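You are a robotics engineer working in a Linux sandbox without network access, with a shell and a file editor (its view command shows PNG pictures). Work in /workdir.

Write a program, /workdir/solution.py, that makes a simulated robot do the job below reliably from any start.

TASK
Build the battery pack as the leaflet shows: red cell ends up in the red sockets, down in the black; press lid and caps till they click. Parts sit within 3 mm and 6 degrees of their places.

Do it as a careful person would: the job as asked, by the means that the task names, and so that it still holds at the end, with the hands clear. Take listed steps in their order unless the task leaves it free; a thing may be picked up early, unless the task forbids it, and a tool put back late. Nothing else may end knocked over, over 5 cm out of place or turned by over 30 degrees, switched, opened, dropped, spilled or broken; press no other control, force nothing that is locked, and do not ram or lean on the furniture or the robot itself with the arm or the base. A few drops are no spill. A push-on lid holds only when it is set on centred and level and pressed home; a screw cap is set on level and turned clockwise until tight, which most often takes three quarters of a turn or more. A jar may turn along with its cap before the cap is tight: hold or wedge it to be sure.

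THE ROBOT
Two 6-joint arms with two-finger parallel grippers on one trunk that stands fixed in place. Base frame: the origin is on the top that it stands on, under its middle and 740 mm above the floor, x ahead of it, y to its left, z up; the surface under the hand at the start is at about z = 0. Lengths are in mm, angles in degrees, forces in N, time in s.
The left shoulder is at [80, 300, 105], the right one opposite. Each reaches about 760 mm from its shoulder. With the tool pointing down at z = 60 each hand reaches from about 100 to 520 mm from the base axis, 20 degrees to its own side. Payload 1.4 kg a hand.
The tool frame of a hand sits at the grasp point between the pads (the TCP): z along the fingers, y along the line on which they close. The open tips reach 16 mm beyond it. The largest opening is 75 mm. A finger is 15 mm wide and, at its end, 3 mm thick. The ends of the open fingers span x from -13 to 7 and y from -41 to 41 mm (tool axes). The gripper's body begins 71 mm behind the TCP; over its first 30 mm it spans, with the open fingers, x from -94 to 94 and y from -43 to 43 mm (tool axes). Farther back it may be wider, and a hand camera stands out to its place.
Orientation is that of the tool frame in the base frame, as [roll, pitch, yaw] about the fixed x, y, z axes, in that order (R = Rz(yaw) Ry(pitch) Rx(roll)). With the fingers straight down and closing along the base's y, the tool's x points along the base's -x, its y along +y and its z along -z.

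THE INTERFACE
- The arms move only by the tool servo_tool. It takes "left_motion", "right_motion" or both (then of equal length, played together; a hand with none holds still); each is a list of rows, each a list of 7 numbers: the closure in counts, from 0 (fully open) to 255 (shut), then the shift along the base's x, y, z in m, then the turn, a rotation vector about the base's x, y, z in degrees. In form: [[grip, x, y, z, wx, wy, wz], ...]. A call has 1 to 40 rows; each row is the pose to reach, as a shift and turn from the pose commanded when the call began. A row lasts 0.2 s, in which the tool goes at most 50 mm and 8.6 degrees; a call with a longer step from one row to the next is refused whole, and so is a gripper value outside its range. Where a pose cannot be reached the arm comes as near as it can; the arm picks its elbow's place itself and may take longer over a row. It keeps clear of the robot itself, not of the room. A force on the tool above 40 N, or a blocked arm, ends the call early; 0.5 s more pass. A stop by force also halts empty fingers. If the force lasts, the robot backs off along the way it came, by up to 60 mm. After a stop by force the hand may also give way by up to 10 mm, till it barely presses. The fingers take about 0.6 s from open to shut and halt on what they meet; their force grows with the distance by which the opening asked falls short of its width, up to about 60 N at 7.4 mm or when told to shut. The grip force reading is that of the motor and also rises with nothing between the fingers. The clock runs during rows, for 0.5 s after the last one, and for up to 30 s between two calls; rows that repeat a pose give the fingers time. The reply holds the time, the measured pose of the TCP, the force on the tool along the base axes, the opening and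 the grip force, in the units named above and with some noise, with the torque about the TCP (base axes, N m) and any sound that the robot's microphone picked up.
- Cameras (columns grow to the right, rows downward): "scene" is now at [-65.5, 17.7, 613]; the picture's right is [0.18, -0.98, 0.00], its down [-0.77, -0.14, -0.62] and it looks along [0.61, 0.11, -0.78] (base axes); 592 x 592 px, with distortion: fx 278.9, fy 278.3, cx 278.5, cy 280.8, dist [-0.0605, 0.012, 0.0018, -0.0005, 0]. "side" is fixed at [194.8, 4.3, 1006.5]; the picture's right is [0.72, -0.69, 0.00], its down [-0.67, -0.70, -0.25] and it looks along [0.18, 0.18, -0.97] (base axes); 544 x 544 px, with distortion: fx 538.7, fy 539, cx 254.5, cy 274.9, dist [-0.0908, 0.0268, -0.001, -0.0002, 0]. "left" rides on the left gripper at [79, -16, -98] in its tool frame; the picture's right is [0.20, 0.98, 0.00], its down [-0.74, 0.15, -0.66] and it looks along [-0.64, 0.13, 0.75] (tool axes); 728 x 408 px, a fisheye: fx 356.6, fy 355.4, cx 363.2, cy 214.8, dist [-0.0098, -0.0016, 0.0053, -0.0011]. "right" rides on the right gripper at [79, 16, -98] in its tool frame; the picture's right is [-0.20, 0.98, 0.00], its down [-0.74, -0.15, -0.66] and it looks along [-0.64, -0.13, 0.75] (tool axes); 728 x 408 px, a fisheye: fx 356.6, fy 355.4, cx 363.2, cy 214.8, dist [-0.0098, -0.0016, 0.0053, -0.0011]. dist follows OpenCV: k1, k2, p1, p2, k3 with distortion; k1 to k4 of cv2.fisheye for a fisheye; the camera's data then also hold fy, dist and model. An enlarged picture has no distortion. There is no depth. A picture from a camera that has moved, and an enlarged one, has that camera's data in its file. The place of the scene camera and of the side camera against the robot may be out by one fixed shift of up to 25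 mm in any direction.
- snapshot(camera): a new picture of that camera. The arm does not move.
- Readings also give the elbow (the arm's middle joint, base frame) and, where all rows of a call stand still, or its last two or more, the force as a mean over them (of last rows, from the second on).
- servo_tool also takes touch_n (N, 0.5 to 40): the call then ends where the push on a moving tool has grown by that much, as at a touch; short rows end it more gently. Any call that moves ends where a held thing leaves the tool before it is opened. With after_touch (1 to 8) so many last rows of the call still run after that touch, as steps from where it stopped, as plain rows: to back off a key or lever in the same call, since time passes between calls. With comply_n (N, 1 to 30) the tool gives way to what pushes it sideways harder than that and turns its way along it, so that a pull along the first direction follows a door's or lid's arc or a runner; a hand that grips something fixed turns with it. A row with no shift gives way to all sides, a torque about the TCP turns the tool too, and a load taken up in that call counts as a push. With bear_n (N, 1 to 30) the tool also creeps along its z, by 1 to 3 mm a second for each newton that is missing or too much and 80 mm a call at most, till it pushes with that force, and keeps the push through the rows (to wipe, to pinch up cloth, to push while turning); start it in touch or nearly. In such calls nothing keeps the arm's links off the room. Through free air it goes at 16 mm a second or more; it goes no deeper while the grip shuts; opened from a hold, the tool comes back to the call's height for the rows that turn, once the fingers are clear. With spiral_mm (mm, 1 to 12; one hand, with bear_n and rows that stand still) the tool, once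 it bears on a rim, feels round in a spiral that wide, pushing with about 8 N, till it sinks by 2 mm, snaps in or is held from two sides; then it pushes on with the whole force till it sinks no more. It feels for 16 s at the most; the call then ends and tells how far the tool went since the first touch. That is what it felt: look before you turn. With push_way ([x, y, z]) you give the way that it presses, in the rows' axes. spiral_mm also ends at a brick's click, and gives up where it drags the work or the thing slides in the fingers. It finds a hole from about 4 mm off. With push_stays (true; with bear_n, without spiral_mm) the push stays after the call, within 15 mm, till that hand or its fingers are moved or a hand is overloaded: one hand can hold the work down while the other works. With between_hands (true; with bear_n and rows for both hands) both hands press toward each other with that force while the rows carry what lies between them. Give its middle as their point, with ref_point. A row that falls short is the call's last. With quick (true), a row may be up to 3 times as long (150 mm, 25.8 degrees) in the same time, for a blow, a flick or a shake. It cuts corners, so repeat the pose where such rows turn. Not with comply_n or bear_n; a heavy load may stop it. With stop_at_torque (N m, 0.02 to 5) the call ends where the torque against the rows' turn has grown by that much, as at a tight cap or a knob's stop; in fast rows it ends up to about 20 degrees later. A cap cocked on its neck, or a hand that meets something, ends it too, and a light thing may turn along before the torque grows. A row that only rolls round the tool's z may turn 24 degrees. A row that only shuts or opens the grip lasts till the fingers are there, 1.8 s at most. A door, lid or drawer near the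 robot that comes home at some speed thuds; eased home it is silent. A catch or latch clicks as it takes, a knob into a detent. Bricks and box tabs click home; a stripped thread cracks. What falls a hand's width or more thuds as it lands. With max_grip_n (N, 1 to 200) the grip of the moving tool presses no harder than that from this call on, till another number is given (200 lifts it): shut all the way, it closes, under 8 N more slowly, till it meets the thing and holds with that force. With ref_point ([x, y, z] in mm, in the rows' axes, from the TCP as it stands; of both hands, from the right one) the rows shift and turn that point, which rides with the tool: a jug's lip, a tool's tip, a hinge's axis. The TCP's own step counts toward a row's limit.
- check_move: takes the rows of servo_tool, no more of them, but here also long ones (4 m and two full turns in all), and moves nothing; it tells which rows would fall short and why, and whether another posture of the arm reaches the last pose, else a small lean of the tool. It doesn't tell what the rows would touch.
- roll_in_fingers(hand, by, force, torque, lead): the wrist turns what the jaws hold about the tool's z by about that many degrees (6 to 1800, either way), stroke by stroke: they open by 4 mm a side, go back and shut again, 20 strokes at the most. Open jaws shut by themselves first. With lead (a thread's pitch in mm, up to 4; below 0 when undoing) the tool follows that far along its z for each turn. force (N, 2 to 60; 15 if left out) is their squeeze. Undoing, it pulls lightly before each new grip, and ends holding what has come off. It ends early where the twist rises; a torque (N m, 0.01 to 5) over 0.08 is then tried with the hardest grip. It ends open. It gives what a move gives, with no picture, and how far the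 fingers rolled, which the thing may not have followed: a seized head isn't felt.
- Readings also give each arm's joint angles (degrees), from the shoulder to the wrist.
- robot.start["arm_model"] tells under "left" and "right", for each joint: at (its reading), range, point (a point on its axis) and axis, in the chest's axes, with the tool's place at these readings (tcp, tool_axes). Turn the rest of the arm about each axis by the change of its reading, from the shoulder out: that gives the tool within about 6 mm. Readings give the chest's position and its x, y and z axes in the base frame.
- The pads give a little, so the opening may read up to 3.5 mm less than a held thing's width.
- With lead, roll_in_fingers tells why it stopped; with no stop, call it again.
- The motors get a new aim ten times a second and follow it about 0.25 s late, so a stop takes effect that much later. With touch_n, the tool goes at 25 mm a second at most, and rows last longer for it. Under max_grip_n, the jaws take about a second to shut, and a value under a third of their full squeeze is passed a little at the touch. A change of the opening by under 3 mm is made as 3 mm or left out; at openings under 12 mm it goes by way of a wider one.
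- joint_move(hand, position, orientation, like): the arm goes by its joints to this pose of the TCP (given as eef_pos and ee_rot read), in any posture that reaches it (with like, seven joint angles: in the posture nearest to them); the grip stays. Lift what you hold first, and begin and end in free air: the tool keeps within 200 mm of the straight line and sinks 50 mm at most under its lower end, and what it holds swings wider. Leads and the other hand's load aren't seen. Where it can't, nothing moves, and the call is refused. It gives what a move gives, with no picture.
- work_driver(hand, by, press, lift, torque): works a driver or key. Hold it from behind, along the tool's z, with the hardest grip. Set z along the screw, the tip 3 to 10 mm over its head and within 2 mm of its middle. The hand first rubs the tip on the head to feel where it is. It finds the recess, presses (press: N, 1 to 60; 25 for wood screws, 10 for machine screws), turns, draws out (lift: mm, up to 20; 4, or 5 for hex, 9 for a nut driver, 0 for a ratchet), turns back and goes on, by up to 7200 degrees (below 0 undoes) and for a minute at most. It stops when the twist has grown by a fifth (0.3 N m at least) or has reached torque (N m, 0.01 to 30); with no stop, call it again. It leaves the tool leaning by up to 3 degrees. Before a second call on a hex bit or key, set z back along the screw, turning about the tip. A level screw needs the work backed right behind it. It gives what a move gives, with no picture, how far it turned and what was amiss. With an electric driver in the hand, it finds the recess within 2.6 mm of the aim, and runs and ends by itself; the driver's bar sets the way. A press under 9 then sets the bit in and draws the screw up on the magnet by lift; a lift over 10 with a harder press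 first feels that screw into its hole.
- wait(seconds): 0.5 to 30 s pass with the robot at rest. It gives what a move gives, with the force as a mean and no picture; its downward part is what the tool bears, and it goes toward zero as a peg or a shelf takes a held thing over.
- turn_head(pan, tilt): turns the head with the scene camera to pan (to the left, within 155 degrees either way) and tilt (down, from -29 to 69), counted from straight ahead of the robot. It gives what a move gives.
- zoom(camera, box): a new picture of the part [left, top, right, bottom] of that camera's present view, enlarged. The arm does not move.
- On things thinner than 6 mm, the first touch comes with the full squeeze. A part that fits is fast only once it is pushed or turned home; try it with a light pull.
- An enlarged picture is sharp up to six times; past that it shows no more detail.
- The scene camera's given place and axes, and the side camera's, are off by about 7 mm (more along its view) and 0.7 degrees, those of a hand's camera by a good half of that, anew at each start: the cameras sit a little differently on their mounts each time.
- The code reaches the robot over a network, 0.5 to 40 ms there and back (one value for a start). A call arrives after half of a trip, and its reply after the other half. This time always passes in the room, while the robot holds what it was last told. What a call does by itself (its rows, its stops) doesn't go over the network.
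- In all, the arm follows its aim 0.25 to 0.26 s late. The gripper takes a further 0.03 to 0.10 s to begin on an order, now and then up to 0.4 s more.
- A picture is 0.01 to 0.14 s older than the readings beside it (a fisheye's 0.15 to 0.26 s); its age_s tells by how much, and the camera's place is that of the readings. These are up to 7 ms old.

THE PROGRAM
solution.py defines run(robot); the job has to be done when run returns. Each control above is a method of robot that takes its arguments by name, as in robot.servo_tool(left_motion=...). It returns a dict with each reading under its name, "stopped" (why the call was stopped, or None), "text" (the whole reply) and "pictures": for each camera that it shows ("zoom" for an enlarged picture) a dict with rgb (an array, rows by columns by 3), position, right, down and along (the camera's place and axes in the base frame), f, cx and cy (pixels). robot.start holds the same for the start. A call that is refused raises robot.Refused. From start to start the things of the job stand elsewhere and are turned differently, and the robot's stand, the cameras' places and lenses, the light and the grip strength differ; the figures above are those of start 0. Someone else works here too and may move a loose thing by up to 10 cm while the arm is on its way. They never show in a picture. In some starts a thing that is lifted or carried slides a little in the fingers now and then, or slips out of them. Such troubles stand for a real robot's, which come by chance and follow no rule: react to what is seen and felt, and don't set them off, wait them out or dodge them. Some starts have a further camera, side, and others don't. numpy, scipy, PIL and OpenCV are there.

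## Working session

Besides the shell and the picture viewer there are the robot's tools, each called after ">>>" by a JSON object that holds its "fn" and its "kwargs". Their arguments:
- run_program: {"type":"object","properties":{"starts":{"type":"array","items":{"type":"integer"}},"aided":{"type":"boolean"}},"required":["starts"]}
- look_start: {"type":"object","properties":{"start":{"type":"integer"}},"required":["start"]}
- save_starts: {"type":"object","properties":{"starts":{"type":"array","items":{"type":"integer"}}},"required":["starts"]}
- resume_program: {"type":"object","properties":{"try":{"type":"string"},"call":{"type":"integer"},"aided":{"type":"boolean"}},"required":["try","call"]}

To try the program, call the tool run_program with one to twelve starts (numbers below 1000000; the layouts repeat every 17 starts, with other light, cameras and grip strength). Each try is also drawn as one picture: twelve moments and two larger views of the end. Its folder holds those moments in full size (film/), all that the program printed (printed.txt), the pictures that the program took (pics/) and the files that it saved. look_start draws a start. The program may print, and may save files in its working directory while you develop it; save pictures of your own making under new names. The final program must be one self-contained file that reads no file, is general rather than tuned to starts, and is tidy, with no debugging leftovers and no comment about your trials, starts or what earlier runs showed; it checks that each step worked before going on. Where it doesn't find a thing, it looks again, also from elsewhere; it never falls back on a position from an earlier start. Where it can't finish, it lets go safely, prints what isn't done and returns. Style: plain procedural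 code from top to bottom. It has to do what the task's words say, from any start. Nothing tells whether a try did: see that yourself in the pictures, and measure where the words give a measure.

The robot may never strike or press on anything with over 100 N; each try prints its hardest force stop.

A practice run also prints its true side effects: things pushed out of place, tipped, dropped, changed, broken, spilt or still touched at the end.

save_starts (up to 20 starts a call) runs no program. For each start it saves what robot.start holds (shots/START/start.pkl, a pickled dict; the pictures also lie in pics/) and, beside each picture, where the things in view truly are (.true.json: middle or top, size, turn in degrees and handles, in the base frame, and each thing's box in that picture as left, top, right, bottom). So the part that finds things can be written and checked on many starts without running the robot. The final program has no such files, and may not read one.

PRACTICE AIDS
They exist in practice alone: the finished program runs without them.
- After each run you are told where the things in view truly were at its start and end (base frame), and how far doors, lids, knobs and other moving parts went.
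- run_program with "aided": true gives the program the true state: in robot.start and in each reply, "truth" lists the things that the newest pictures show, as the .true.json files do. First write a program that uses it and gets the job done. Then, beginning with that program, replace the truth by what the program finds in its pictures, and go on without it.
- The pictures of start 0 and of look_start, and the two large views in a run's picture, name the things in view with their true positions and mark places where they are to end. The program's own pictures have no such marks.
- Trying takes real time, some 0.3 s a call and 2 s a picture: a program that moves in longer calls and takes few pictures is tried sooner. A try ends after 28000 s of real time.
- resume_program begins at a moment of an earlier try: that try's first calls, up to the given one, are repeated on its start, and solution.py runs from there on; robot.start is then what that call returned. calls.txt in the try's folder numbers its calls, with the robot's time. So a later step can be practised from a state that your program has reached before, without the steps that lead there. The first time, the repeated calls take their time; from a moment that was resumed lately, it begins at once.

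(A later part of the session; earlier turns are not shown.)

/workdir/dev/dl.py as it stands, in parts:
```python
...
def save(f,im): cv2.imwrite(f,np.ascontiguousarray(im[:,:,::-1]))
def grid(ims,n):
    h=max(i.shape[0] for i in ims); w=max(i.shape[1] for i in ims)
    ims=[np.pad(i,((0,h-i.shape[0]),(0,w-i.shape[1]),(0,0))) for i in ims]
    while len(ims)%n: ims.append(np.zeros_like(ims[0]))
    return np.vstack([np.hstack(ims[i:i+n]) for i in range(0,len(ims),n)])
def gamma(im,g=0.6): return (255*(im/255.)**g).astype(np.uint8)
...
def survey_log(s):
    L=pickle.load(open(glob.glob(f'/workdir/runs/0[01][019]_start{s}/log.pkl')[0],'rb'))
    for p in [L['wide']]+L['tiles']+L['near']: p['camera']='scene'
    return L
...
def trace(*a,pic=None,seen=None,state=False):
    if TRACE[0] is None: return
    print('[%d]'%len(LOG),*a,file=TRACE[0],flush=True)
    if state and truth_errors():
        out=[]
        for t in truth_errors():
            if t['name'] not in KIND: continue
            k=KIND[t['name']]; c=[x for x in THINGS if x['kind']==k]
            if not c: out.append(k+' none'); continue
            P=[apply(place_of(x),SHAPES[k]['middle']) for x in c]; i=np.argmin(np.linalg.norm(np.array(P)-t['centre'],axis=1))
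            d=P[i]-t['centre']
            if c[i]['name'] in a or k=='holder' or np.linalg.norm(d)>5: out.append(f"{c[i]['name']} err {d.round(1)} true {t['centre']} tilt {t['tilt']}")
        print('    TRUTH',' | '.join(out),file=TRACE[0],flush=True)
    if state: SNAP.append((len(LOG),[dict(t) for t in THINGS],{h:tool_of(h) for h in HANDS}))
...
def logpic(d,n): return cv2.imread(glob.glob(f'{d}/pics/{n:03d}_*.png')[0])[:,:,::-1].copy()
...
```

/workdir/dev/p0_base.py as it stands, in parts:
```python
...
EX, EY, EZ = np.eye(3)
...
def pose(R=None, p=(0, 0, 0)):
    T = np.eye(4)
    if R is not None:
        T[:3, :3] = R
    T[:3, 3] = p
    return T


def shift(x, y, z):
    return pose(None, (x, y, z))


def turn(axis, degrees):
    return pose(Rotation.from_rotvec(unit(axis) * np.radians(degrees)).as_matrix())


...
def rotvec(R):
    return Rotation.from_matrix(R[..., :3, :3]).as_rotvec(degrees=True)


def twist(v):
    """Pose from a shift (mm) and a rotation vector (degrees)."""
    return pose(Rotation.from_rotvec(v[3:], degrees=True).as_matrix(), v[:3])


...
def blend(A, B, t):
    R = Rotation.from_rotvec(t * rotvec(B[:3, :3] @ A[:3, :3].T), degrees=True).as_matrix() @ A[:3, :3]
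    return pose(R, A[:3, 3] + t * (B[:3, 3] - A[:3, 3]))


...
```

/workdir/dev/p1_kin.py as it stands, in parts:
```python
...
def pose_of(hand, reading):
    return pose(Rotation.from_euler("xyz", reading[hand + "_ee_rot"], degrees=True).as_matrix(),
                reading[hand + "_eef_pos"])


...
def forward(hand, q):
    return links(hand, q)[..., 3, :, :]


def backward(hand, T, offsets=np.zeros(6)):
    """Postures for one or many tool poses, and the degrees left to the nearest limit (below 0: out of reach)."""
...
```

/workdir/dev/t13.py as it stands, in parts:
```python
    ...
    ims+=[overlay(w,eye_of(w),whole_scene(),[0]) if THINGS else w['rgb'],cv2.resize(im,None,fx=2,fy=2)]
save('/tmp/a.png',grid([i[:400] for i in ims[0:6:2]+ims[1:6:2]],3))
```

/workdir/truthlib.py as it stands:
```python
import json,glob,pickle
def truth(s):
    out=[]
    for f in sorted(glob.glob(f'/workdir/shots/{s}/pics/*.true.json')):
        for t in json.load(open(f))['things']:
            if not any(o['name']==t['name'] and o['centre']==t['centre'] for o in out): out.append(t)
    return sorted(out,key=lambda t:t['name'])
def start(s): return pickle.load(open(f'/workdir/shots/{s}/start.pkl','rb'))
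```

```bash
cd /workdir/dev; sed -i "s/if c\[i\]\['name'\] in a or/if c[i]['name'] in [x for x in a if isinstance(x,str)] or/" dl.py; cut -c1-210 ../runs/013_start8/trace.txt | grep -v "guess" | awk 'NR<8 || NR>95' | head -120; wc -l ../runs/013_start8/trace.txt
```

```text
[1] drive left rows 24 off [-0.07  0.2   0.1 ] [-0.58  0.01 -0.36] F [ 0.7 -0.9 -0.9] w 75.1   
[2] drive right rows 24 off [ 0.2   0.04 -0.14] [-0.93  0.26 -0.66] F [1.  0.6 2.7] w 75.1   
[3] picture scene None [5.14 0.07 0.23]
[5] drive left rows 26 off [ 0.18  0.21 -0.11] [ 0.81 -0.57  0.44] F [ 0.7 -1.1 -1.3] w 75.1   
[6] picture scene None [5.16 0.07 0.23]
[7] picture scene [120. 100. 220. 200.] [5.16 0.07 0.23]
[8] picture scene [214.37 129.37 325.63 240.63] [5.16 0.07 0.23]
[34]   again rack 0.47 56 (np.float64(0.45), array([-4.56, -4.21,  1.52,  0.15, -0.45, -0.13]))
[34]   sight rack share 0.47 count 56 surprise 56 [-3.57 -3.96  1.04  0.08 -0.51 -0.2 ]
[34]   sight cell 4 share 0.62 count 116 surprise 1 [-0.37 -0.1  -0.43 -0.21  0.27  0.  ]
[34]   sight cell 7 share 0.97 count 100 surprise 5 [ 1.62 -0.47 -0.79 -0.25  0.12 -0.  ]
[34]   sight cell 6 share 0.97 count 93 surprise 1 [ 1.58 -0.02 -1.03  0.11  0.36  0.  ]
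[35] drive left rows 3 off [ 0.28  0.13 -0.01] [ 0.71  1.52 -0.62] F [ 3.5 -1.1  0.2] w 17.1   
[36] drive left rows 3 off [-0.   -0.16 -0.05] [ 0.16  0.23 -0.26] F [ 2.2  0.1 -0.3] w 17.1   
[37] drive left rows 3 off [-0.01 -0.17 -0.03] [0.58 0.06 0.63] F [-2.5  0.6 -1.7] w 17.1   
[38] picture left None [ 5.03 -0.09  0.06]
[38]   fingers ('share 0.71 count 265 surprise 1', array([-0.08,  0.08,  0.01, -0.07, -0.09,  0.01]))
[38]   sight holder share 0.86 count 434 surprise 1 [ 0.44 -0.08 -0.07  0.18  0.03 -0.05]
[38]   again rack 0.59 54 (np.float64(0.53), array([-5.66, -3.38,  1.89,  0.15, -0.57,  0.23]))
[38]   sight rack share 0.59 count 45 surprise 54 [-5.06 -3.25  1.85  0.31 -0.38  0.04]
[38]   sight cell 4 share 0.65 count 115 surprise 1 [ 0.28 -0.17 -0.35  0.02 -0.13  0.  ]
[38]   sight cell 7 share 0.96 count 104 surprise 2 [ 0.97 -0.14 -0.39 -0.13  0.02 -0.  ]
[38]   sight cell 6 share 0.95 count 100 surprise 2 [ 1.57 -0.19 -0.89  0.17  0.18  0.  ]
[38]   sight cell 3 share 0.77 count 25 surprise 2 [-1.23  0.73 -0.56  0.27  0.01  0.  ]
[39] drive left rows 3 off [-0.34  0.35  0.19] [0.4  0.48 0.4 ] F [ 0.  -0.5  2. ] w 17.1   
[40] drive left rows 3 off [-0.3   0.08 -0.36] [ 0.55  0.01 -0.97] F [ 2.8 -1.1 -0.1] w 17.1   
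[41] drive left rows 3 off [ 0.11 -0.02 -0.29] [-0.44 -0.37 -0.65] F [ 3.3 -1.  -0.2] w 17.1   
[42] picture left None [ 4.94 -0.09  0.06]
[42]   fingers ('share 0.69 count 262 surprise 1', array([-0.11,  0.13,  0.06, -0.12, -0.09, -0.04]))
[42]   sight holder share 0.84 count 431 surprise 2 [ 0.44  0.28 -0.17  0.1   0.05 -0.06]
[42]   again rack 0.62 46 (np.float64(0.62), array([ 0.65, -3.31,  0.2 ,  0.03, -0.08,  0.31]))
[42]   sight rack share 0.62 count 33 surprise 0 [ 0.65 -3.31  0.2   0.03 -0.08  0.31]
[42]   sight cell 4 share 0.69 count 116 surprise 1 [ 0.39 -0.19 -0.43 -0.   -0.16  0.  ]
[42]   sight cell 7 share 0.98 count 110 surprise 1 [ 0.44 -0.43 -0.46 -0.07 -0.04  0.  ]
[42]   sight cell 6 share 0.96 count 103 surprise 1 [ 1.08 -0.55 -0.75  0.17  0.18  0.  ]
[42]   sight cell 3 share 0.63 count 25 surprise 0 [-0.29  0.51 -0.34  0.35  0.17 -0.  ]
[43] drive left rows 3 off [ 0.18 -0.    0.16] [0.48 0.97 1.35] F [-2.9  1.8 -1.9] w 17.1   
[44] drive left rows 3 off [0.13 0.11 0.01] [0.25 0.03 0.07] F [ 0.  -0.5  0. ] w 17.1   
[44] before lowering cell 4 [0.47 0.37 0.39 0.18 0.25 0.51]
160 ../runs/013_start8/trace.txt
```

>>> {"fn": "run_program", "kwargs": {"starts": [8], "aided": true}}

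```text
start 8: the program ran to its end; ended at 309 s after 199 calls; force stops 0; side effects: none; picture: runs/014_start8/film.png
truly, at the start (base frame, mm): cell holder middle [377.0, 221.0, 48.0], turned -142.0 degrees; pack cell middle [562.0, 189.0, 33.0], turned 59.0 degrees; pack cell middle [654.0, 480.0, 33.0], turned -162.0 degrees; pack cell middle [569.0, 507.0, 33.0], turned -79.0 degrees; pack cell middle [481.0, 204.0, 33.0], turned 81.0 degrees; pack cell middle [587.0, 404.0, 38.0], turned -132.0 degrees; pack cell middle [533.0, 403.0, 38.0], turned -132.0 degrees; pack cell middle [509.0, 377.0, 38.0], turned -132.0 degrees; pack cell middle [515.0, 323.0, 38.0], turned -132.0 degrees; contact bridge middle [244.0, 111.0, 12.0], turned -154.0 degrees; contact bridge middle [2.0, -113.0, 12.0], turned -155.0 degrees; contact bridge middle [352.0, -223.0, 12.0], turned -79.0 degrees; contact bridge middle [270.0, -100.0, 12.0], turned 43.0 degrees; balancer board middle [410.0, 66.0, 7.0], turned -164.0 degrees; pack lid middle [205.0, 305.0, 5.0], turned 49.0 degrees; red terminal cap middle [477.0, 136.0, 9.0], turned -162.0 degrees
truly, at the end (base frame, mm): cell holder middle [377.0, 221.0, 48.0], turned -142.0 degrees; pack cell middle [562.0, 189.0, 33.0], turned 59.0 degrees; pack cell middle [654.0, 480.0, 33.0], turned -162.0 degrees; pack cell middle [569.0, 507.0, 33.0], turned -79.0 degrees; pack cell middle [481.0, 204.0, 33.0], turned 81.0 degrees; pack cell middle [587.0, 403.0, 38.0], turned -131.0 degrees; pack cell middle [375.0, 197.0, 40.0], turned -77.0 degrees; pack cell middle [402.0, 217.0, 40.0], turned -135.0 degrees; pack cell middle [429.0, 238.0, 40.0], turned -62.0 degrees; contact bridge middle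 [244.0, 111.0, 12.0], turned -154.0 degrees; contact bridge middle [2.0, -113.0, 12.0], turned -155.0 degrees; contact bridge middle [352.0, -223.0, 12.0], turned -79.0 degrees; contact bridge middle [270.0, -100.0, 12.0], turned 43.0 degrees; balancer board middle [410.0, 66.0, 7.0], turned -164.0 degrees; pack lid middle [205.0, 305.0, 5.0], turned 49.0 degrees; red terminal cap middle [477.0, 136.0, 9.0], turned -162.0 degrees
Not done: ['cell at (51, 18)']
calls 199 real 285 clock 308.6
```

```bash
cd /workdir/dev; cut -c1-170 ../runs/014_start8/trace.txt | grep -E "MOVE|lower|not seen|forget|TRUTH|survey" | head -70
```

```text
[16] forget cell 3 [527.07 323.81  32.52]
[18] survey {}
    TRUTH holder err [-6.3 -9.8  0.4] true [377.0, 221.0, 48.0] tilt 0 | cell 6 err [ -8.4 -10.5  -0.5] true [562.0, 189.0, 33.0] tilt 0 | cell err [ -9.8 -13.2  -0.5] tr
[18] MOVE left cell 4 None [512.36 315.08  32.51] -> cell at (-51, 18) [421.9  228.32  37.02] tilt 20 20 grasp [  3.42   0.   -32.4 ]
    TRUTH holder err [-2.1 -6.9  0.4] true [377.0, 221.0, 48.0] tilt 0 | cell 6 err [-3.8 -7.7 -0.7] true [562.0, 189.0, 33.0] tilt 0 | cell err [ -5.6 -10.7  -0.5] true 
[32] MOVE left cell 4 left [516.34 315.71  42.86] -> cell at (-51, 18) [426.16 231.14  37.02] tilt 20 20 grasp [  4.06   0.   -32.71]
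[46] before lowering cell 4 [0.51 0.35 0.46 0.2  0.27 3.09]
    TRUTH holder err [-0.8 -5.7  0.6] true [377.0, 221.0, 48.0] tilt 0 | cell 6 err [-1.2 -6.  -0.9] true [562.0, 189.0, 33.0] tilt 0 | cell err [-3.3 -8.6 -0.5] true [65
[47] lower 16.0 left 16.8 [ 0.2  1.1 -1. ]
[48] lower -1.0 left 1.5 [ 3.1 -1.5  6.8]
    TRUTH holder err [-0.1 -6.   0.6] true [377.0, 221.0, 48.0] tilt 0 | cell 6 err [-0.5 -6.3 -0.9] true [562.0, 189.0, 33.0] tilt 0 | cell err [-2.6 -9.  -0.5] true [65
[51] MOVE left cell 8 None [508.81 369.76  37.08] -> cell at (-17, 18) [401.3  211.19  37.59] tilt 20 20 grasp [  3.42   0.   -32.4 ]
    TRUTH holder err [-0.1 -3.6  0.6] true [377.0, 221.0, 48.0] tilt 0 | cell err [-1.8 -5.9 -0.6] true [654.0, 480.0, 33.0] tilt 0 | cell 2 err [-1.9 -5.4 -0.7] true [56
[64] MOVE left cell 8 left [509.98 371.13  65.18] -> cell at (-17, 18) [401.38 213.59  37.57] tilt 21 20 grasp [  4.45  -0.   -33.74]
[78] before lowering cell 8 [0.38 0.26 0.37 0.17 0.23 0.51]
    TRUTH holder err [-0.5 -3.6  0.6] true [377.0, 221.0, 48.0] tilt 0 | cell err [-2.3 -5.9 -0.6] true [654.0, 480.0, 33.0] tilt 0 | cell 2 err [-2.4 -5.4 -0.7] true [56
[79] lower 16.0 left 18.8 [-0.9  0.7  1.1]
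[80] MOVE left cell 8 left [400.5  213.91  62.68] -> cell at (-17, 18) [400.89 213.63  37.6 ] tilt 21 21 grasp [  5.11   0.06 -33.58]
[91] before lowering cell 8 [0.34 0.24 0.31 0.14 0.17 0.51]
    TRUTH holder err [-0.6 -3.4  0.6] true [377.0, 221.0, 48.0] tilt 0 | cell err [-2.3 -5.7 -0.6] true [654.0, 480.0, 33.0] tilt 0 | cell 2 err [-2.5 -5.2 -0.7] true [56
[92] lower 16.0 left 16.8 [ 0.8  0.6 -0.1]
[93] lower -1.0 left 1.5 [ 2.4 -1.5  5.3]
    TRUTH holder err [-0.7 -3.4  0.6] true [377.0, 221.0, 48.0] tilt 0 | cell err [-2.5 -5.7 -0.6] true [654.0, 480.0, 33.0] tilt 0 | cell 2 err [-2.6 -5.2 -0.7] true [56
[96] MOVE left cell 5 None [537.13 402.22  32.85] -> cell at (17, 18) [373.92 192.89  37.77] tilt 20 20 grasp [  3.42   0.   -32.4 ]
    TRUTH holder err [-0.2 -4.1  0.5] true [377.0, 221.0, 48.0] tilt 0 | cell err [ 0.2 -6.5 -0.9] true [654.0, 480.0, 33.0] tilt 0 | cell 2 err [ 0.1 -5.4 -0.9] true [56
[110] MOVE left cell 5 left [538.12 397.2   44.71] -> cell at (17, 18) [374.37 192.21  37.7 ] tilt 20 20 grasp [  2.81   0.   -33.98]
[124] before lowering cell 5 [0.4  0.27 0.38 0.17 0.23 0.51]
    TRUTH holder err [-0.3 -4.2  0.5] true [377.0, 221.0, 48.0] tilt 0 | cell err [ 0.1 -6.5 -0.9] true [654.0, 480.0, 33.0] tilt 0 | cell 2 err [-0.1 -5.6 -0.9] true [56
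[125] lower 16.0 left 17.2 [1.2 1.6 1.7]
[126] lower -1.0 left 0.6 [1.6 0.3 5.1]
    TRUTH holder err [-0.2 -4.3  0.5] true [377.0, 221.0, 48.0] tilt 0 | cell 6 err [ 0.4 -5.  -1. ] true [562.0, 189.0, 33.0] tilt 0 | cell err [ 0.2 -6.7 -0.9] true [65
[129] MOVE left cell 3 None [588.1  398.17  36.22] -> cell at (51, 18) [347.46 171.24  37.8 ] tilt 30 30 grasp [  5.     0.   -31.66]
    TRUTH holder err [ 0.1 -4.4  0.5] true [377.0, 221.0, 48.0] tilt 0 | cell 6 err [ 0.7 -5.2 -1. ] true [562.0, 189.0, 33.0] tilt 0 | cell err [ 1.4 -6.5 -1. ] true [65
[142] MOVE left cell 3 None [588.87 398.04  36.24] -> cell at (51, 18) [347.72 171.13  37.74] tilt 30 30 grasp [  5.     0.   -31.66]
    TRUTH holder err [ 0.2 -4.6  0.5] true [377.0, 221.0, 48.0] tilt 0 | cell 6 err [ 0.8 -5.5 -1. ] true [562.0, 189.0, 33.0] tilt 0 | cell err [ 1.9 -6.6 -1.1] true [65
[153] MOVE left cell 3 None [589.26 397.87  36.24] -> cell at (51, 18) [347.83 170.97  37.73] tilt 30 30 grasp [  5.     0.   -31.66]
    TRUTH holder err [ 0.2 -4.6  0.5] true [377.0, 221.0, 48.0] tilt 0 | cell 6 err [ 0.8 -5.5 -1. ] true [562.0, 189.0, 33.0] tilt 0 | cell err [ 2.3 -6.4 -1.2] true [65
[164] MOVE left cell 3 None [589.41 397.89  36.26] -> cell at (51, 18) [347.82 171.    37.71] tilt 30 30 grasp [  5.     0.   -31.66]
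    TRUTH holder err [ 0.3 -4.7  0.5] true [377.0, 221.0, 48.0] tilt 0 | cell 6 err [ 0.9 -5.6 -1. ] true [562.0, 189.0, 33.0] tilt 0 | cell err [ 2.9 -6.4 -1.3] true [65
[175] MOVE left cell 3 None [589.63 397.73  36.32] -> cell at (51, 18) [347.88 170.92  37.68] tilt 30 30 grasp [  5.     0.   -31.66]
    TRUTH holder err [ 0.3 -4.7  0.5] true [377.0, 221.0, 48.0] tilt 0 | cell 6 err [ 0.9 -5.7 -1. ] true [562.0, 189.0, 33.0] tilt 0 | cell err [ 3.1 -6.3 -1.3] true [65
[186] MOVE left cell 3 None [589.68 397.72  36.35] -> cell at (51, 18) [347.83 170.89  37.67] tilt 31 30 grasp [  5.     0.   -31.66]
    TRUTH holder err [ 0.1 -4.5  0.5] true [377.0, 221.0, 48.0] tilt 0 | cell 6 err [ 0.8 -5.5 -1. ] true [562.0, 189.0, 33.0] tilt 0 | cell err [ 3.1 -6.  -1.3] true [65
```

```bash
cd /workdir/dev; cat > tr.sh <<'E'
#!/bin/bash
# tr.sh run from to [grep pattern] [width]
f=$(ls -d ../runs/$1*/ | head -1)trace.txt
awk -v a=$2 -v b=$3 '/^\[/{n=substr($1,2)+0} n>=a && n<=b' $f | grep -E "${4:-.}" | sed -E 's/np.float64//g; s/array//g; s/ +/ /g; s/\[ /[/g; s/ \]/]/g' | cut -c1-${5:-190}
E
chmod +x tr.sh; ./tr.sh 014 129 142 "drive|cell 3" ; ./tr.sh 014 65 80 drive
```

```text
 TRUTH holder err [-0.2 -4.3 0.5] true [377.0, 221.0, 48.0] tilt 0 | cell 6 err [0.4 -5. -1.] true [562.0, 189.0, 33.0] tilt 0 | cell err [0.2 -6.7 -0.9] true [654.0, 480.0, 33.0] tilt 0 | c
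[129] MOVE left cell 3 None [588.1 398.17 36.22] -> cell at (51, 18) [347.46 171.24 37.8] tilt 30 30 grasp [5. 0. -31.66]
[130] drive left rows 5 off [0.15 -0. 0.28] [0.26 0.22 0.84] F [-1.7 0.2 -1.1] w 28.1 {'max_grip_n': 30.0} 
[132] drive left rows 32 off [0.03 -0.12 0.28] [-0.25 0.19 0.92] F [-4.5 -1.8 -1.5] w 28.1 
[133] sight cell 3 share 0.91 count 79 surprise 2 [-1.82 -0.08 0.92 0.03 -0.28 -0.]
[134] drive left rows 4 off [0.2 0.29 -0.19] [0.14 0.07 -0.68] F [1.7 -0.7 1.3] w 28.1 
[135] sight cell 3 share 0.93 count 79 surprise 1 [-0.54 -0.12 0.48 -0.05 -0.25 -0.]
[136] drive left rows 3 off [-0.11 -0.15 0.05] [1.21 0.17 0.59] F [-4.8 -1.9 -1.5] w 28.1 
[137] sight cell 3 share 0.90 count 87 surprise 1 [-0.45 -0.31 0.05 -0.05 -0.41 -0.]
[137] before grip cell 3
 TRUTH holder err [0.1 -4.4 0.5] true [377.0, 221.0, 48.0] tilt 0 | cell 6 err [0.7 -5.2 -1.] true [562.0, 189.0, 33.0] tilt 0 | cell err [1.4 -6.5 -1.] true [654.0, 480.0, 33.0] tilt 0 | ce
[138] drive left rows 3 off [-0.01 -0.22 0.13] [1.02 -0.1 0.38] F [-0.7 -0.3 0.9] w 28.1 
[139] drive left rows 3 off [-0.01 0.5 -0.26] [0.2 0.29 -1.97] F [3.8 0.1 0.] w 28.1 
[140] drive left rows 3 off [0.07 0.2 -0.21] [-0.28 -0.21 -0.54] F [3.1 1. -0.6] w 28.1 
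[141] drive left rows 6 off [0.05 0.24 -0.29] [-7.41 -0.69 11.78] F [4.5 0.2 -0.1] w 28.1 {'touch_n': 10.0} stopped in row 2 (left hand): the force on the tool changed by as much as was aske
[142] drive left rows 5 off [0.08 -0.42 0.25] [0.91 0.99 1.59] F [-4.4 -1.5 -0.8] w 28.1 
[142] MOVE left cell 3 None [588.87 398.04 36.24] -> cell at (51, 18) [347.72 171.13 37.74] tilt 30 30 grasp [5. 0. -31.66]
[66] drive left rows 48 off [-0.15 0.27 -0.3] [-0.65 -0.7 1.39] F [-1.3 -0.2 0.8] w 17.1 
[68] drive left rows 3 off [-0.33 0.21 -0.02] [0.77 0.14 0.59] F [2.3 -1.3 -0.5] w 17.1 
[69] drive left rows 3 off [0.22 0.11 0.35] [0.07 0.53 -0.58] F [3.2 -0.2 -0.3] w 17.1 
[70] drive left rows 3 off [0.25 0.02 0.12] [0.47 0.21 -0.39] F [0.4 -0.1 -0.6] w 17.1 
[72] drive left rows 3 off [-0.04 -0.24 -0.18] [0.56 0.18 0.4] F [-0.9 -1.1 -0.1] w 17.1 
[73] drive left rows 3 off [-0.04 -0.26 -0.3] [0.1 -0.27 0.32] F [1.8 0.1 0.] w 17.1 
[74] drive left rows 3 off [-0.02 0.18 0.13] [-0.09 0.23 0.21] F [-1.5 -0.6 -1.4] w 17.1 
[76] drive left rows 3 off [-0.06 0.22 0.11] [0.88 0.57 -0.05] F [-3.1 0.5 -2.2] w 17.1 
[77] drive left rows 3 off [0.01 0.02 -0.02] [-0.99 0. -0.64] F [1.6 -0.5 0.5] w 17.1 
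[78] drive left rows 3 off [-0. 0.08 0.15] [-0.63 0.33 -1.17] F [-1.8 1.4 -1.8] w 17.1 
[79] drive left rows 4 off [0.01 -0.23 -0.16] [1.08 -0.3 2.5] F [-0.9 0.7 1.1] w 17.1 {'touch_n': 10.0} 
[80] drive left rows 3 off [0.05 -0.16 -0.24] [-0.35 0.35 -2.59] F [-0.2 1. -2.8] w 17.1 
```

```bash
cd /workdir/dev; cat > show.py <<'E'
# show.py run n1 n2 ... : replays up to the pictures and draws the belief on them
from dl import *
import dl
d=glob.glob('/workdir/runs/'+sys.argv[1]+'*')[0]; args=[a for a in sys.argv[2:]]
s=float(os.environ.get('S',1)); ims=[]
st,log,snap=pickle.load(open(d+'/log.pkl','rb'))[:3]
for a in args:
    n=int(a.split(':')[0]); im=gamma(logpic(d,n),0.7)
    if ':' in a:
        x0,y0,x1,y1=map(int,a.split(':')[1].split(',')); im=im[y0:y1,x0:x1]
    im=cv2.resize(im,None,fx=s,fy=s,interpolation=cv2.INTER_CUBIC); cv2.putText(im,str(n),(4,14),0,0.5,(255,255,0)); ims.append(im)
save('/tmp/a.png',grid(ims,int(os.environ.get('N',2))))
E
ls ../runs/014_start8/pics | grep png | tr '\n' ' '; python show.py 014 25 27 77 137
```

```text
000_left.png 000_right.png 000_scene.png 000_side.png 005_scene.png 009_scene.png 010_zoom.png 011_zoom.png 013_zoom.png 014_zoom.png 016_zoom.png 017_zoom.png 018_zoom.png 019_zoom.png 020_zoom.png 021_zoom.png 022_zoom.png 024_zoom.png 030_left.png 032_left.png 034_left.png 046_left.png 051_left.png 056_left.png 066_left.png 071_left.png 073_left.png 075_left.png 086_left.png 090_left.png 095_left.png 103_left.png 107_left.png 109_left.png 119_left.png 124_left.png 126_left.png 128_left.png 139_left.png 143_left.png 148_left.png 157_left.png 161_left.png 164_left.png 166_left.png 174_left.png 176_left.png 178_left.png 185_left.png 188_left.png 190_left.png 197_left.png 200_left.png 202_left.png 210_left.png 212_left.png 214_left.png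 221_left.png 223_left.png 225_left.png Traceback (most recent call last):
  File "/workdir/dev/show.py", line 8, in <module>
    n=int(a.split(':')[0]); im=gamma(logpic(d,n),0.7)
                                     ~~~~~~^^^^^
  File "/workdir/dev/dl.py", line 149, in logpic
    def logpic(d,n): return cv2.imread(glob.glob(f'{d}/pics/{n:03d}_*.png')[0])[:,:,::-1].copy()
                                       ~~~~~~~~~~~~~~~~~~~~~~~~~~~~~~~~~~~~^^^
IndexError: list index out of range
```

```bash
cd /workdir/dev; python - <<'E'
s=open('dl.py').read()
s=s.replace("""def logpic(d,n): return cv2.imread(glob.glob(f'{d}/pics/{n:03d}_*.png')[0])[:,:,::-1].copy()""",
"""_PICS={}
def logpic(d,n):
    if d not in _PICS:
        log=pickle.load(open(d+'/log.pkl','rb'))[1]
        fs=sorted([f for f in glob.glob(d+'/pics/*.png') if not os.path.basename(f).startswith('000_')],key=lambda f:int(os.path.basename(f).split('_')[0]))
        ns=[i+1 for i,(c,k,r) in enumerate(log) if r['pictures']]
        _PICS[d]=dict(zip(ns,fs[len(fs)-len(ns):]))
    return cv2.imread(_PICS[d][n])[:,:,::-1].copy()""")
open('dl.py','w').write(s)
E
python show.py 014 25 27 77 137; cat > t15.py <<'E'
from dl import *
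d=glob.glob('/workdir/runs/'+sys.argv[1]+'*')[0]; st,log,_=pickle.load(open(d+'/log.pkl','rb'))[:3]
h=sys.argv[2]; cmd=pose_of(h,st); a,b=int(sys.argv[3]),int(sys.argv[4]); qm0=backward(h,cmd)[0]
for i,(c,k,r) in enumerate(log):
    if h+'_motion' not in k: continue
    rows=np.array(k[h+'_motion']); P=np.array([pose(twist(np.r_[0,0,0,x[4:]])[:3,:3]@cmd[:3,:3],cmd[:3,3]+1000*x[1:4]) for x in rows])
    Q=backward(h,np.array([cmd]+list(P)))[0]; cmd=P[-1]
    m=pose_of(h,r); qm=backward(h,m)[0]
    if i+1<len(log) and h in log[i+1][2]['pictures']: pass
    dq=np.diff(Q,axis=0); last=np.array([next((v for v in dq[::-1,j] if abs(v)>1e-4),0) for j in range(6)])
    if a<=i+1<=b: print(i+1,'dcmd',Q[-1]-Q[0],'dmeas',qm-qm0,'cmd-meas',Q[-1]-qm,(cmd-m)[:3,3],'S' if r['stopped'] else '')
    qm0=qm
E
python t15.py 014 left 1 48 | sed -E 's/ +/ /g; s/\[ /[/g; s/ \]/]/g'
```

```text
1 dcmd [0. -44.98 5.81 -7.72 -0.2 0.38] dmeas [-0.33 -44.75 5.47 -7.31 -0.49 0.1] cmd-meas [0.33 -0.23 0.34 -0.41 0.29 0.28] [0.38 0.79 0.06] 
4 dcmd [50.4 -0.15 0.3 -0.45 0.14 0.13] dmeas [50.6 -0.21 0.34 -0.53 0.24 0.41] cmd-meas [0.12 -0.17 0.31 -0.33 0.2 -0.] [0.27 0.26 -0.18] 
5 dcmd [0. 0. 0. 0. 0. 0.] dmeas [0.03 -0.01 0.01 0.01 0.02 0.02] cmd-meas [0.1 -0.16 0.3 -0.34 0.18 -0.02] [0.37 0.26 -0.18] 
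19 dcmd [0. 0. 0. 0. 0. 0.] dmeas [0.32 0.12 -0.04 0.03 0.33 0.22] cmd-meas [-0.22 -0.28 0.34 -0.37 -0.15 -0.24] [0.57 -0.44 0.12] 
20 dcmd [-48.03 48.69 -6.94 -14.62 1.68 5.77] dmeas [-48.13 48.29 -6.35 -15.15 1.62 5.37] cmd-meas [-0.13 0.13 -0.25 0.17 -0.1 0.17] [0.31 -0.56 0.23] 
21 dcmd [0. 0. 0. 0. 0. 0.] dmeas [0. 0. -0.03 0.02 0. 0.] cmd-meas [-0.13 0.12 -0.22 0.15 -0.1 0.17] [0.31 -0.56 0.13] 
23 dcmd [0.71 1.43 2.07 -3.2 -0.43 0.94] dmeas [0.5 1.03 2.51 -3.39 -0.37 0.94] cmd-meas [0.08 0.53 -0.67 0.34 -0.16 0.17] [1.21 1.29 -0.71] 
25 dcmd [0.24 1.98 0.37 -2.21 -0.67 -1.37] dmeas [0.23 2.53 -0.58 -1.41 -0.79 -0.89] cmd-meas [0.1 -0.02 0.29 -0.45 -0.03 -0.31] [0.61 0.65 -0.96] 
27 dcmd [0.88 0.03 -0.04 0.56 5.58 14.87] dmeas [1. 0.22 -0.22 0.44 5.43 14.52] cmd-meas [-0.03 -0.22 0.46 -0.34 0.12 0.03] [-0.46 -0.58 -0.49] 
28 dcmd [-0.12 -0.37 0.43 0.01 0.23 0.26] dmeas [-0.21 -0.48 0.82 -0.26 -0.07 0.19] cmd-meas [0.06 -0.11 0.07 -0.06 0.41 0.11] [0.04 -0.63 0.53] 
29 dcmd [-0.04 0.1 -0.38 0.28 0.29 0.07] dmeas [0.04 0.19 -0.59 0.48 0.49 0.23] cmd-meas [-0.01 -0.2 0.29 -0.26 0.22 -0.05] [-0.04 -0.78 0.22] 
30 dcmd [-0.33 1.41 1.3 -2.82 -0.27 -0.36] dmeas [-0.26 1.31 1.24 -2.52 0.08 -0.05] cmd-meas [-0.09 -0.1 0.35 -0.55 -0.12 -0.37] [0.75 -0.56 -0.63] 
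31 dcmd [0. 0. 0. 0. 0. 0.] dmeas [0. -0.03 0.2 -0.3 -0.06 -0.3] cmd-meas [-0.09 -0.07 0.15 -0.26 -0.06 -0.07] [0.45 -0.56 -0.03] 
32 dcmd [-0.01 -0.18 -2.45 2.63 -0. -0.01] dmeas [-0.01 0.06 -2.4 2.55 -0.01 -0.08] cmd-meas [-0.09 -0.31 0.1 -0.18 -0.05 -0.] [0.51 -0.53 1.98] 
33 dcmd [-39.51 -53.66 2.29 27.8 -27.45 -92.45] dmeas [-39.02 -53.96 2.51 27.67 -26.78 -91.8] cmd-meas [-0.58 -0.01 -0.12 -0.05 -0.72 -0.66] [0.17 -0.7 1.32] 
34 dcmd [23.29 39.65 9.62 -14.4 2.48 9.56] dmeas [22.78 39.23 9.82 -14.52 1.67 8.86] cmd-meas [-0.06 0.42 -0.33 0.07 0.09 0.04] [0.98 -0.88 -1.06] 
36 dcmd [-0.98 -0.91 5.53 -5.89 -3.03 -0.26] dmeas [-0.84 -0.51 5.21 -5.57 -2.6 -0.18] cmd-meas [-0.2 0.02 -0.02 -0.24 -0.34 -0.04] [1.09 -0.57 0.17] 
37 dcmd [-0.6 -0.45 0.41 -0.26 -0.66 -0.3] dmeas [-0.57 -0.48 0.66 -0.7 -0.65 0.01] cmd-meas [-0.22 0.04 -0.27 0.2 -0.35 -0.35] [0.52 -0.66 1.09] 
38 dcmd [-0.03 0.02 -0.25 0.45 -0.01 -0.32] dmeas [-0.23 0.23 -0.63 0.85 -0.31 -0.65] cmd-meas [-0.02 -0.17 0.11 -0.19 -0.05 -0.01] [0.35 -0.06 0.62] 
40 dcmd [0.49 -0.11 1.36 -1.86 0.72 1.41] dmeas [0.54 -0.13 1.18 -1.67 0.71 1.46] cmd-meas [-0.06 -0.15 0.29 -0.39 -0.04 -0.06] [0.31 -0.38 -0.31] 
41 dcmd [0.11 -0.12 0.44 -0.23 0.04 -0.24] dmeas [0.02 -0.2 0.73 -0.4 -0.07 0.06] cmd-meas [0.02 -0.07 -0. -0.22 0.07 -0.37] [1.13 -0.48 0.51] 
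42 dcmd [0.08 0.07 -0.29 0.17 0.11 -0.3] dmeas [0.16 -0.06 -0.01 -0.2 0.14 -0.4] cmd-meas [-0.06 0.06 -0.29 0.15 0.04 -0.27] [0.74 -0.78 0.94] 
44 dcmd [0.5 0.33 -0.44 0.09 0.63 1.08] dmeas [0.59 0.28 -0.54 0.09 0.74 0.97] cmd-meas [-0.14 0.11 -0.19 0.15 -0.08 -0.17] [0.21 -0.83 0.21] 
45 dcmd [-0.21 -0.09 0.27 0.01 -0.17 -0.07] dmeas [-0.22 0.03 0.19 0.12 -0.06 -0.14] cmd-meas [-0.13 -0.01 -0.11 0.03 -0.19 -0.1] [0.42 -0.45 0.68] 
46 dcmd [-0.23 -0.12 0.1 -0.12 -0.16 0.07] dmeas [-0.17 -0.32 0.49 -0.46 0.03 0.22] cmd-meas [-0.19 0.19 -0.51 0.37 -0.38 -0.26] [0.89 -0.43 1.28] 
47 dcmd [-0.15 0.36 0.99 -1.2 -0.22 -0.15] dmeas [-0.25 0.62 0.48 -0.76 -0.51 -0.17] cmd-meas [-0.09 -0.08 0.01 -0.06 -0.09 -0.23] [0.32 -0.49 0.5] 
48 dcmd [0.11 0.31 3.66 -4.14 0.29 0.03] dmeas [0.04 0. 3.55 -3.97 -0.01 -0.] cmd-meas [-0.02 0.23 0.12 -0.24 0.21 -0.2] [0.17 -0.87 -2.] Traceback (most recent call last):
  File "/workdir/dev/show.py", line 8, in <module>
    n=int(a.split(':')[0]); im=gamma(logpic(d,n),0.7)
                                     ~~~~~~^^^^^
  File "/workdir/dev/dl.py", line 156, in logpic
    return cv2.imread(_PICS[d][n])[:,:,::-1].copy()
                      ~~~~~~~~^^^
KeyError: 25
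```

View /tmp/a.png

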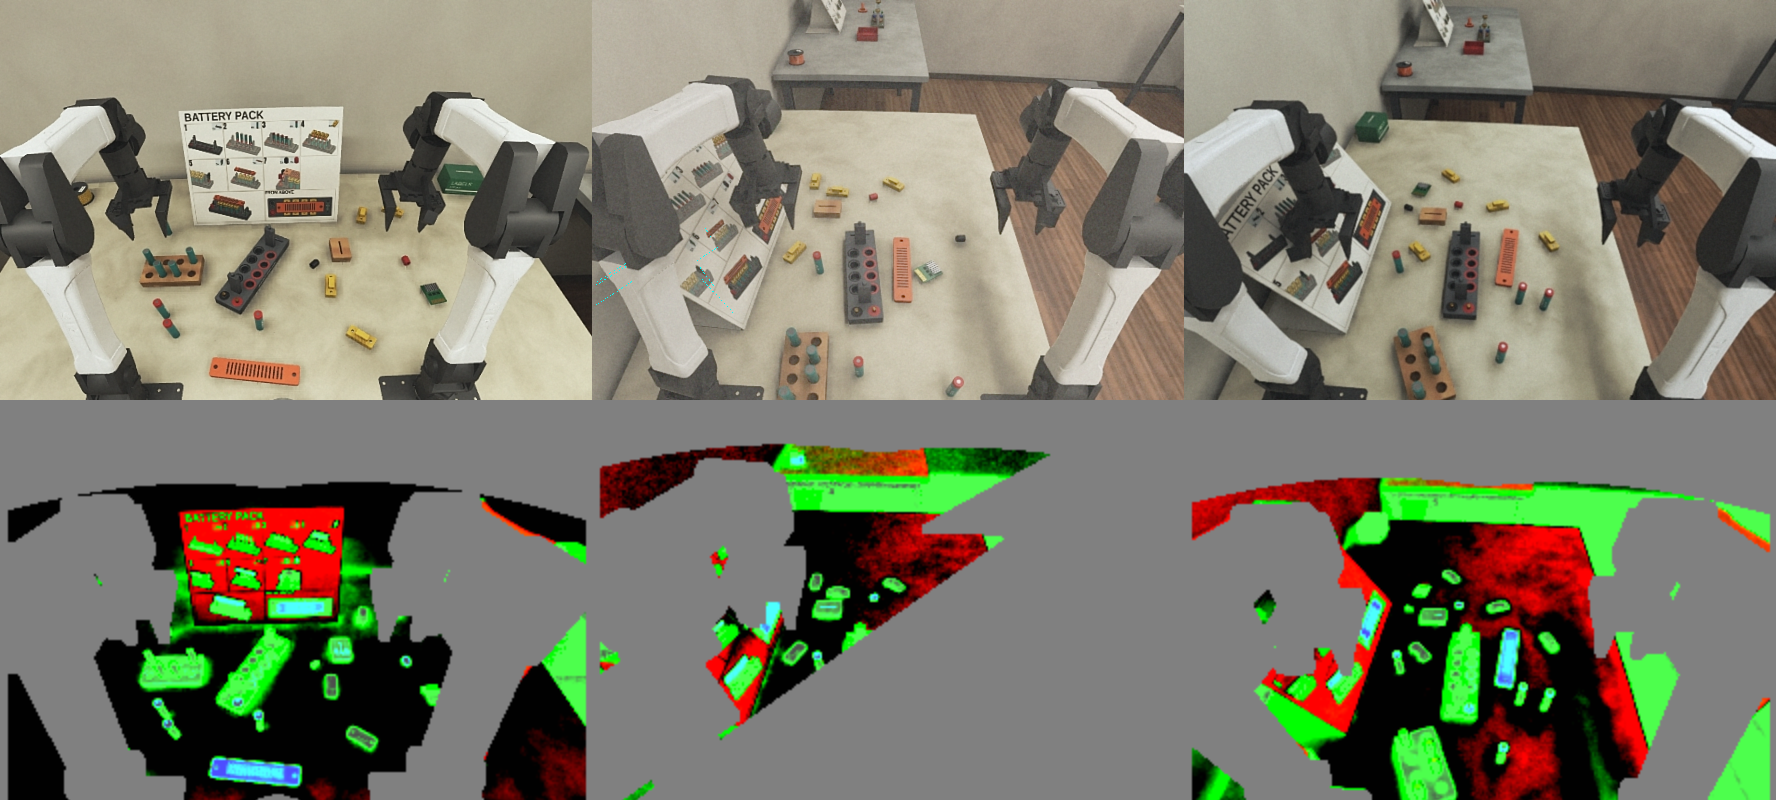

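```bash
cd /workdir; cat > solution.py <<'E'
import sys; sys.path.insert(0,'/workdir/dev')
from dl import *
def run(robot):
    h='left'; rng=np.random.default_rng(0); cmd=[pose_of(h,robot.start)]; out=[]
    def go(P,tag,**k):
        A=cmd[0]; rows=[[0.,*map(float,np.r_[(T[:3,3]-A[:3,3])/1000,rotvec(T[:3,:3]@A[:3,:3].T)])] for T in P]
        r=robot.servo_tool(left_motion=rows,**k); cmd[0]=P[-1]; m=pose_of(h,r)
        out.append((tag,P[-1],m,r['left_ft_force'],r['stopped'],r['clock'])); return m
    B=shift(0,-30,70)@cmd[0]@turn(EY,-15)
    go([blend(cmd[0],B,t) for t in np.linspace(.25,1,4)],'init')
    for still in (0,2,6,15):
        for i in range(14):
            T=shift(*rng.normal(0,1.5,3))@B; go([T]*(1+still),'still%d'%still)
    for i in range(3):
        T=shift(*rng.normal(0,5,3))@B; go([T],'m')
        for j in range(6):
            r=robot.wait(seconds=1.0); out.append(('wait',T,pose_of(h,r),r['left_ft_force'],None,r['clock']))
    for i in range(14):
        T=shift(*rng.normal(0,1.5,3))@B; q=backward(h,T)[0]
        go([forward(h,q+a*np.array([.5,.5,-1,1,1,1])) for a in (1,1,-.75,-.75,.55,.55,-.4,-.4,.25,.25,-.12,-.12,0,0)],'dither')
    for i in range(14):
        T=shift(*rng.normal(0,1.5,3))@B; go([shift(0,0,10)@T],'up'); go([shift(0,0,z)@T for z in (7,4,2,1,0)],'down')
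    for i in range(14):
        T=shift(*rng.normal(0,1.5,3))@B; go([shift(0,0,10)@T],'up'); go([shift(0,0,z)@T for z in (7,4,2,1,0)],'downtouch',touch_n=25.)
    pickle.dump(out,open('exp.pkl','wb'))
E
```

```text
(no output)
```

>>> {"fn": "run_program", "kwargs": {"starts": [8], "aided": true}}

```text
start 8: the program ran to its end; ended at 244 s after 148 calls; force stops 0; side effects: none; picture: runs/015_start8/film.png
truly, at the start (base frame, mm): cell holder middle [377.0, 221.0, 48.0], turned -142.0 degrees; pack cell middle [562.0, 189.0, 33.0], turned 59.0 degrees; pack cell middle [654.0, 480.0, 33.0], turned -162.0 degrees; pack cell middle [569.0, 507.0, 33.0], turned -79.0 degrees; pack cell middle [481.0, 204.0, 33.0], turned 81.0 degrees; pack cell middle [587.0, 404.0, 38.0], turned -132.0 degrees; pack cell middle [533.0, 403.0, 38.0], turned -132.0 degrees; pack cell middle [509.0, 377.0, 38.0], turned -132.0 degrees; pack cell middle [515.0, 323.0, 38.0], turned -132.0 degrees; contact bridge middle [244.0, 111.0, 12.0], turned -154.0 degrees; contact bridge middle [2.0, -113.0, 12.0], turned -155.0 degrees; contact bridge middle [352.0, -223.0, 12.0], turned -79.0 degrees; contact bridge middle [270.0, -100.0, 12.0], turned 43.0 degrees; balancer board middle [410.0, 66.0, 7.0], turned -164.0 degrees; pack lid middle [205.0, 305.0, 5.0], turned 49.0 degrees; red terminal cap middle [477.0, 136.0, 9.0], turned -162.0 degrees
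truly, at the end (base frame, mm): cell holder middle [377.0, 221.0, 48.0], turned -142.0 degrees; pack cell middle [562.0, 189.0, 33.0], turned 59.0 degrees; pack cell middle [654.0, 480.0, 33.0], turned -162.0 degrees; pack cell middle [569.0, 507.0, 33.0], turned -79.0 degrees; pack cell middle [481.0, 204.0, 33.0], turned 81.0 degrees; pack cell middle [587.0, 404.0, 38.0], turned -132.0 degrees; pack cell middle [533.0, 403.0, 38.0], turned -132.0 degrees; pack cell middle [509.0, 377.0, 38.0], turned -132.0 degrees; pack cell middle [515.0, 323.0, 38.0], turned -132.0 degrees; contact bridge middle [244.0, 111.0, 12.0], turned -154.0 degrees; contact bridge middle [2.0, -113.0, 12.0], turned -155.0 degrees; contact bridge middle [352.0, -223.0, 12.0], turned -79.0 degrees; contact bridge middle [270.0, -100.0, 12.0], turned 43.0 degrees; balancer board middle [410.0, 66.0, 7.0], turned -164.0 degrees; pack lid middle [205.0, 305.0, 5.0], turned 49.0 degrees; red terminal cap middle [477.0, 136.0, 9.0], turned -162.0 degrees
```

```bash
cd /workdir/dev; python - <<'E'
from dl import *
o=pickle.load(open(glob.glob('/workdir/runs/015*/exp.pkl')[0],'rb'))
tags=list(dict.fromkeys(x[0] for x in o))
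for t in tags:
    e=np.array([np.r_[m[:3,3]-c[:3,3],rotvec(m[:3,:3]@c[:3,:3].T)] for g,c,m,*_ in o if g==t])
    print(t,len(e),'mean',e.mean(0),'sd',e.std(0),sum(bool(x[4]) for x in o if x[0]==t))
for g,c,m,f,s,t in o:
    if g in('m','wait'): print(g,t,m[:3,3]-c[:3,3],backward('left',m)[0]-backward('left',c)[0],f)
E
```

```text
init 1 mean [-0.3   1.1   0.4  -0.19  0.2  -0.1 ] sd [0. 0. 0. 0. 0. 0.] 0
still0 14 mean [-0.17  0.4  -0.05 -0.12  0.07 -0.17] sd [0.41 0.32 0.54 0.04 0.12 0.05] 0
still2 14 mean [-0.44  0.32 -0.21 -0.12  0.14 -0.16] sd [0.5  0.45 0.38 0.04 0.15 0.08] 0
still6 14 mean [-0.36 -0.22 -0.13 -0.17  0.09 -0.18] sd [0.4  0.33 0.41 0.03 0.12 0.07] 0
still15 14 mean [-0.23 -0.55 -0.21 -0.17  0.09 -0.17] sd [0.51 0.22 0.42 0.03 0.14 0.08] 0
m 3 mean [-0.08 -0.44 -0.34 -0.12  0.07 -0.15] sd [0.3  0.54 0.58 0.05 0.12 0.11] 0
wait 18 mean [-0.04 -0.51 -0.38 -0.12  0.09 -0.15] sd [0.33 0.43 0.66 0.05 0.15 0.11] 0
dither 14 mean [-0.08 -0.51 -0.33 -0.08  0.09 -0.11] sd [0.24 0.4  0.36 0.1  0.12 0.09] 0
up 28 mean [-0.17 -0.54 -0.49 -0.09 -0.11 -0.09] sd [0.32 0.4  0.53 0.05 0.07 0.09] 0
down 14 mean [-0.66 -0.55 -0.24 -0.04  0.19 -0.07] sd [0.3  0.24 0.26 0.07 0.04 0.09] 0
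downtouch 14 mean [-0.65 -0.4  -0.55 -0.08  0.17 -0.1 ] sd [0.36 0.34 0.31 0.02 0.05 0.06] 0
m 106.7 [ 0.26 -1.19  0.17] [-0.15 -0.01 -0.02 -0.08  0.06 -0.09] [-6.5, 0.1, -6.0]
wait 108.2 [ 0.36 -1.19  0.27] [-0.15  0.02 -0.09 -0.04  0.06 -0.09] [-3.4, 0.1, -2.2]
wait 109.7 [ 0.36 -1.19  0.37] [-0.15  0.03 -0.13 -0.01  0.06 -0.09] [-3.4, -0.2, -1.6]
wait 111.2 [ 0.36 -1.09  0.37] [-0.13  0.03 -0.12 -0.02  0.06 -0.08] [-3.2, -0.4, -2.6]
wait 112.7 [ 0.46 -1.09  0.37] [-0.13  0.06 -0.16 -0.01  0.06 -0.07] [-3.6, -1.3, -2.3]
wait 114.2 [ 0.46 -1.09  0.37] [-0.13  0.06 -0.16 -0.01  0.06 -0.07] [-2.3, -0.8, -1.3]
wait 115.7 [ 0.46 -1.09  0.37] [-0.14 -0.05 -0.   -0.15  0.06 -0.08] [-2.0, -1.1, -1.4]
m 116.4 [-0.04 -0.18 -1.15] [ 0.02  0.1   0.14 -0.05  0.13  0.07] [4.8, 0.0, 3.0]
wait 117.9 [-0.14 -0.18 -1.25] [ 0.02  0.06  0.21 -0.08  0.13  0.07] [3.8, -1.0, 1.7]
wait 119.4 [-0.14 -0.18 -1.25] [ 0.02  0.06  0.21 -0.08  0.13  0.07] [3.9, 0.1, 1.4]
wait 120.9 [-0.14 -0.18 -1.25] [ 0.02  0.06  0.21 -0.08  0.13  0.07] [2.9, -0.9, 2.6]
wait 122.4 [-0.14 -0.18 -1.25] [ 0.02  0.06  0.21 -0.08  0.13  0.07] [2.9, -0.4, 1.3]
wait 124.0 [-0.24 -0.18 -1.25] [ 0.02  0.04  0.24 -0.09  0.13  0.07] [3.4, -0.5, 1.3]
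wait 125.5 [-0.24 -0.18 -1.25] [ 0.02  0.04  0.24 -0.09  0.13  0.07] [3.1, -0.9, 0.1]
m 126.2 [-0.47  0.06 -0.03] [ 0.1  -0.03  0.04  0.07  0.29  0.34] [-2.3, 2.0, -0.1]
wait 127.7 [-0.37 -0.14 -0.23] [ 0.07  0.09 -0.07  0.16  0.3   0.31] [-0.5, 0.5, 0.2]
wait 129.2 [-0.37 -0.24 -0.23] [ 0.06  0.09 -0.07  0.16  0.29  0.3 ] [-1.2, 0.7, -0.2]
wait 130.7 [-0.37 -0.24 -0.23] [ 0.06  0.09 -0.07  0.16  0.29  0.3 ] [-1.8, 0.4, 0.8]
wait 132.2 [-0.37 -0.24 -0.23] [ 0.06  0.09 -0.07  0.16  0.29  0.3 ] [-0.5, 1.0, 0.2]
wait 133.7 [-0.37 -0.24 -0.23] [ 0.06  0.09 -0.07  0.16  0.29  0.3 ] [-1.3, 0.3, -0.3]
wait 135.2 [-0.37 -0.24 -0.33] [ 0.06  0.08 -0.04  0.13  0.29  0.3 ] [-0.8, 1.4, -0.3]
```

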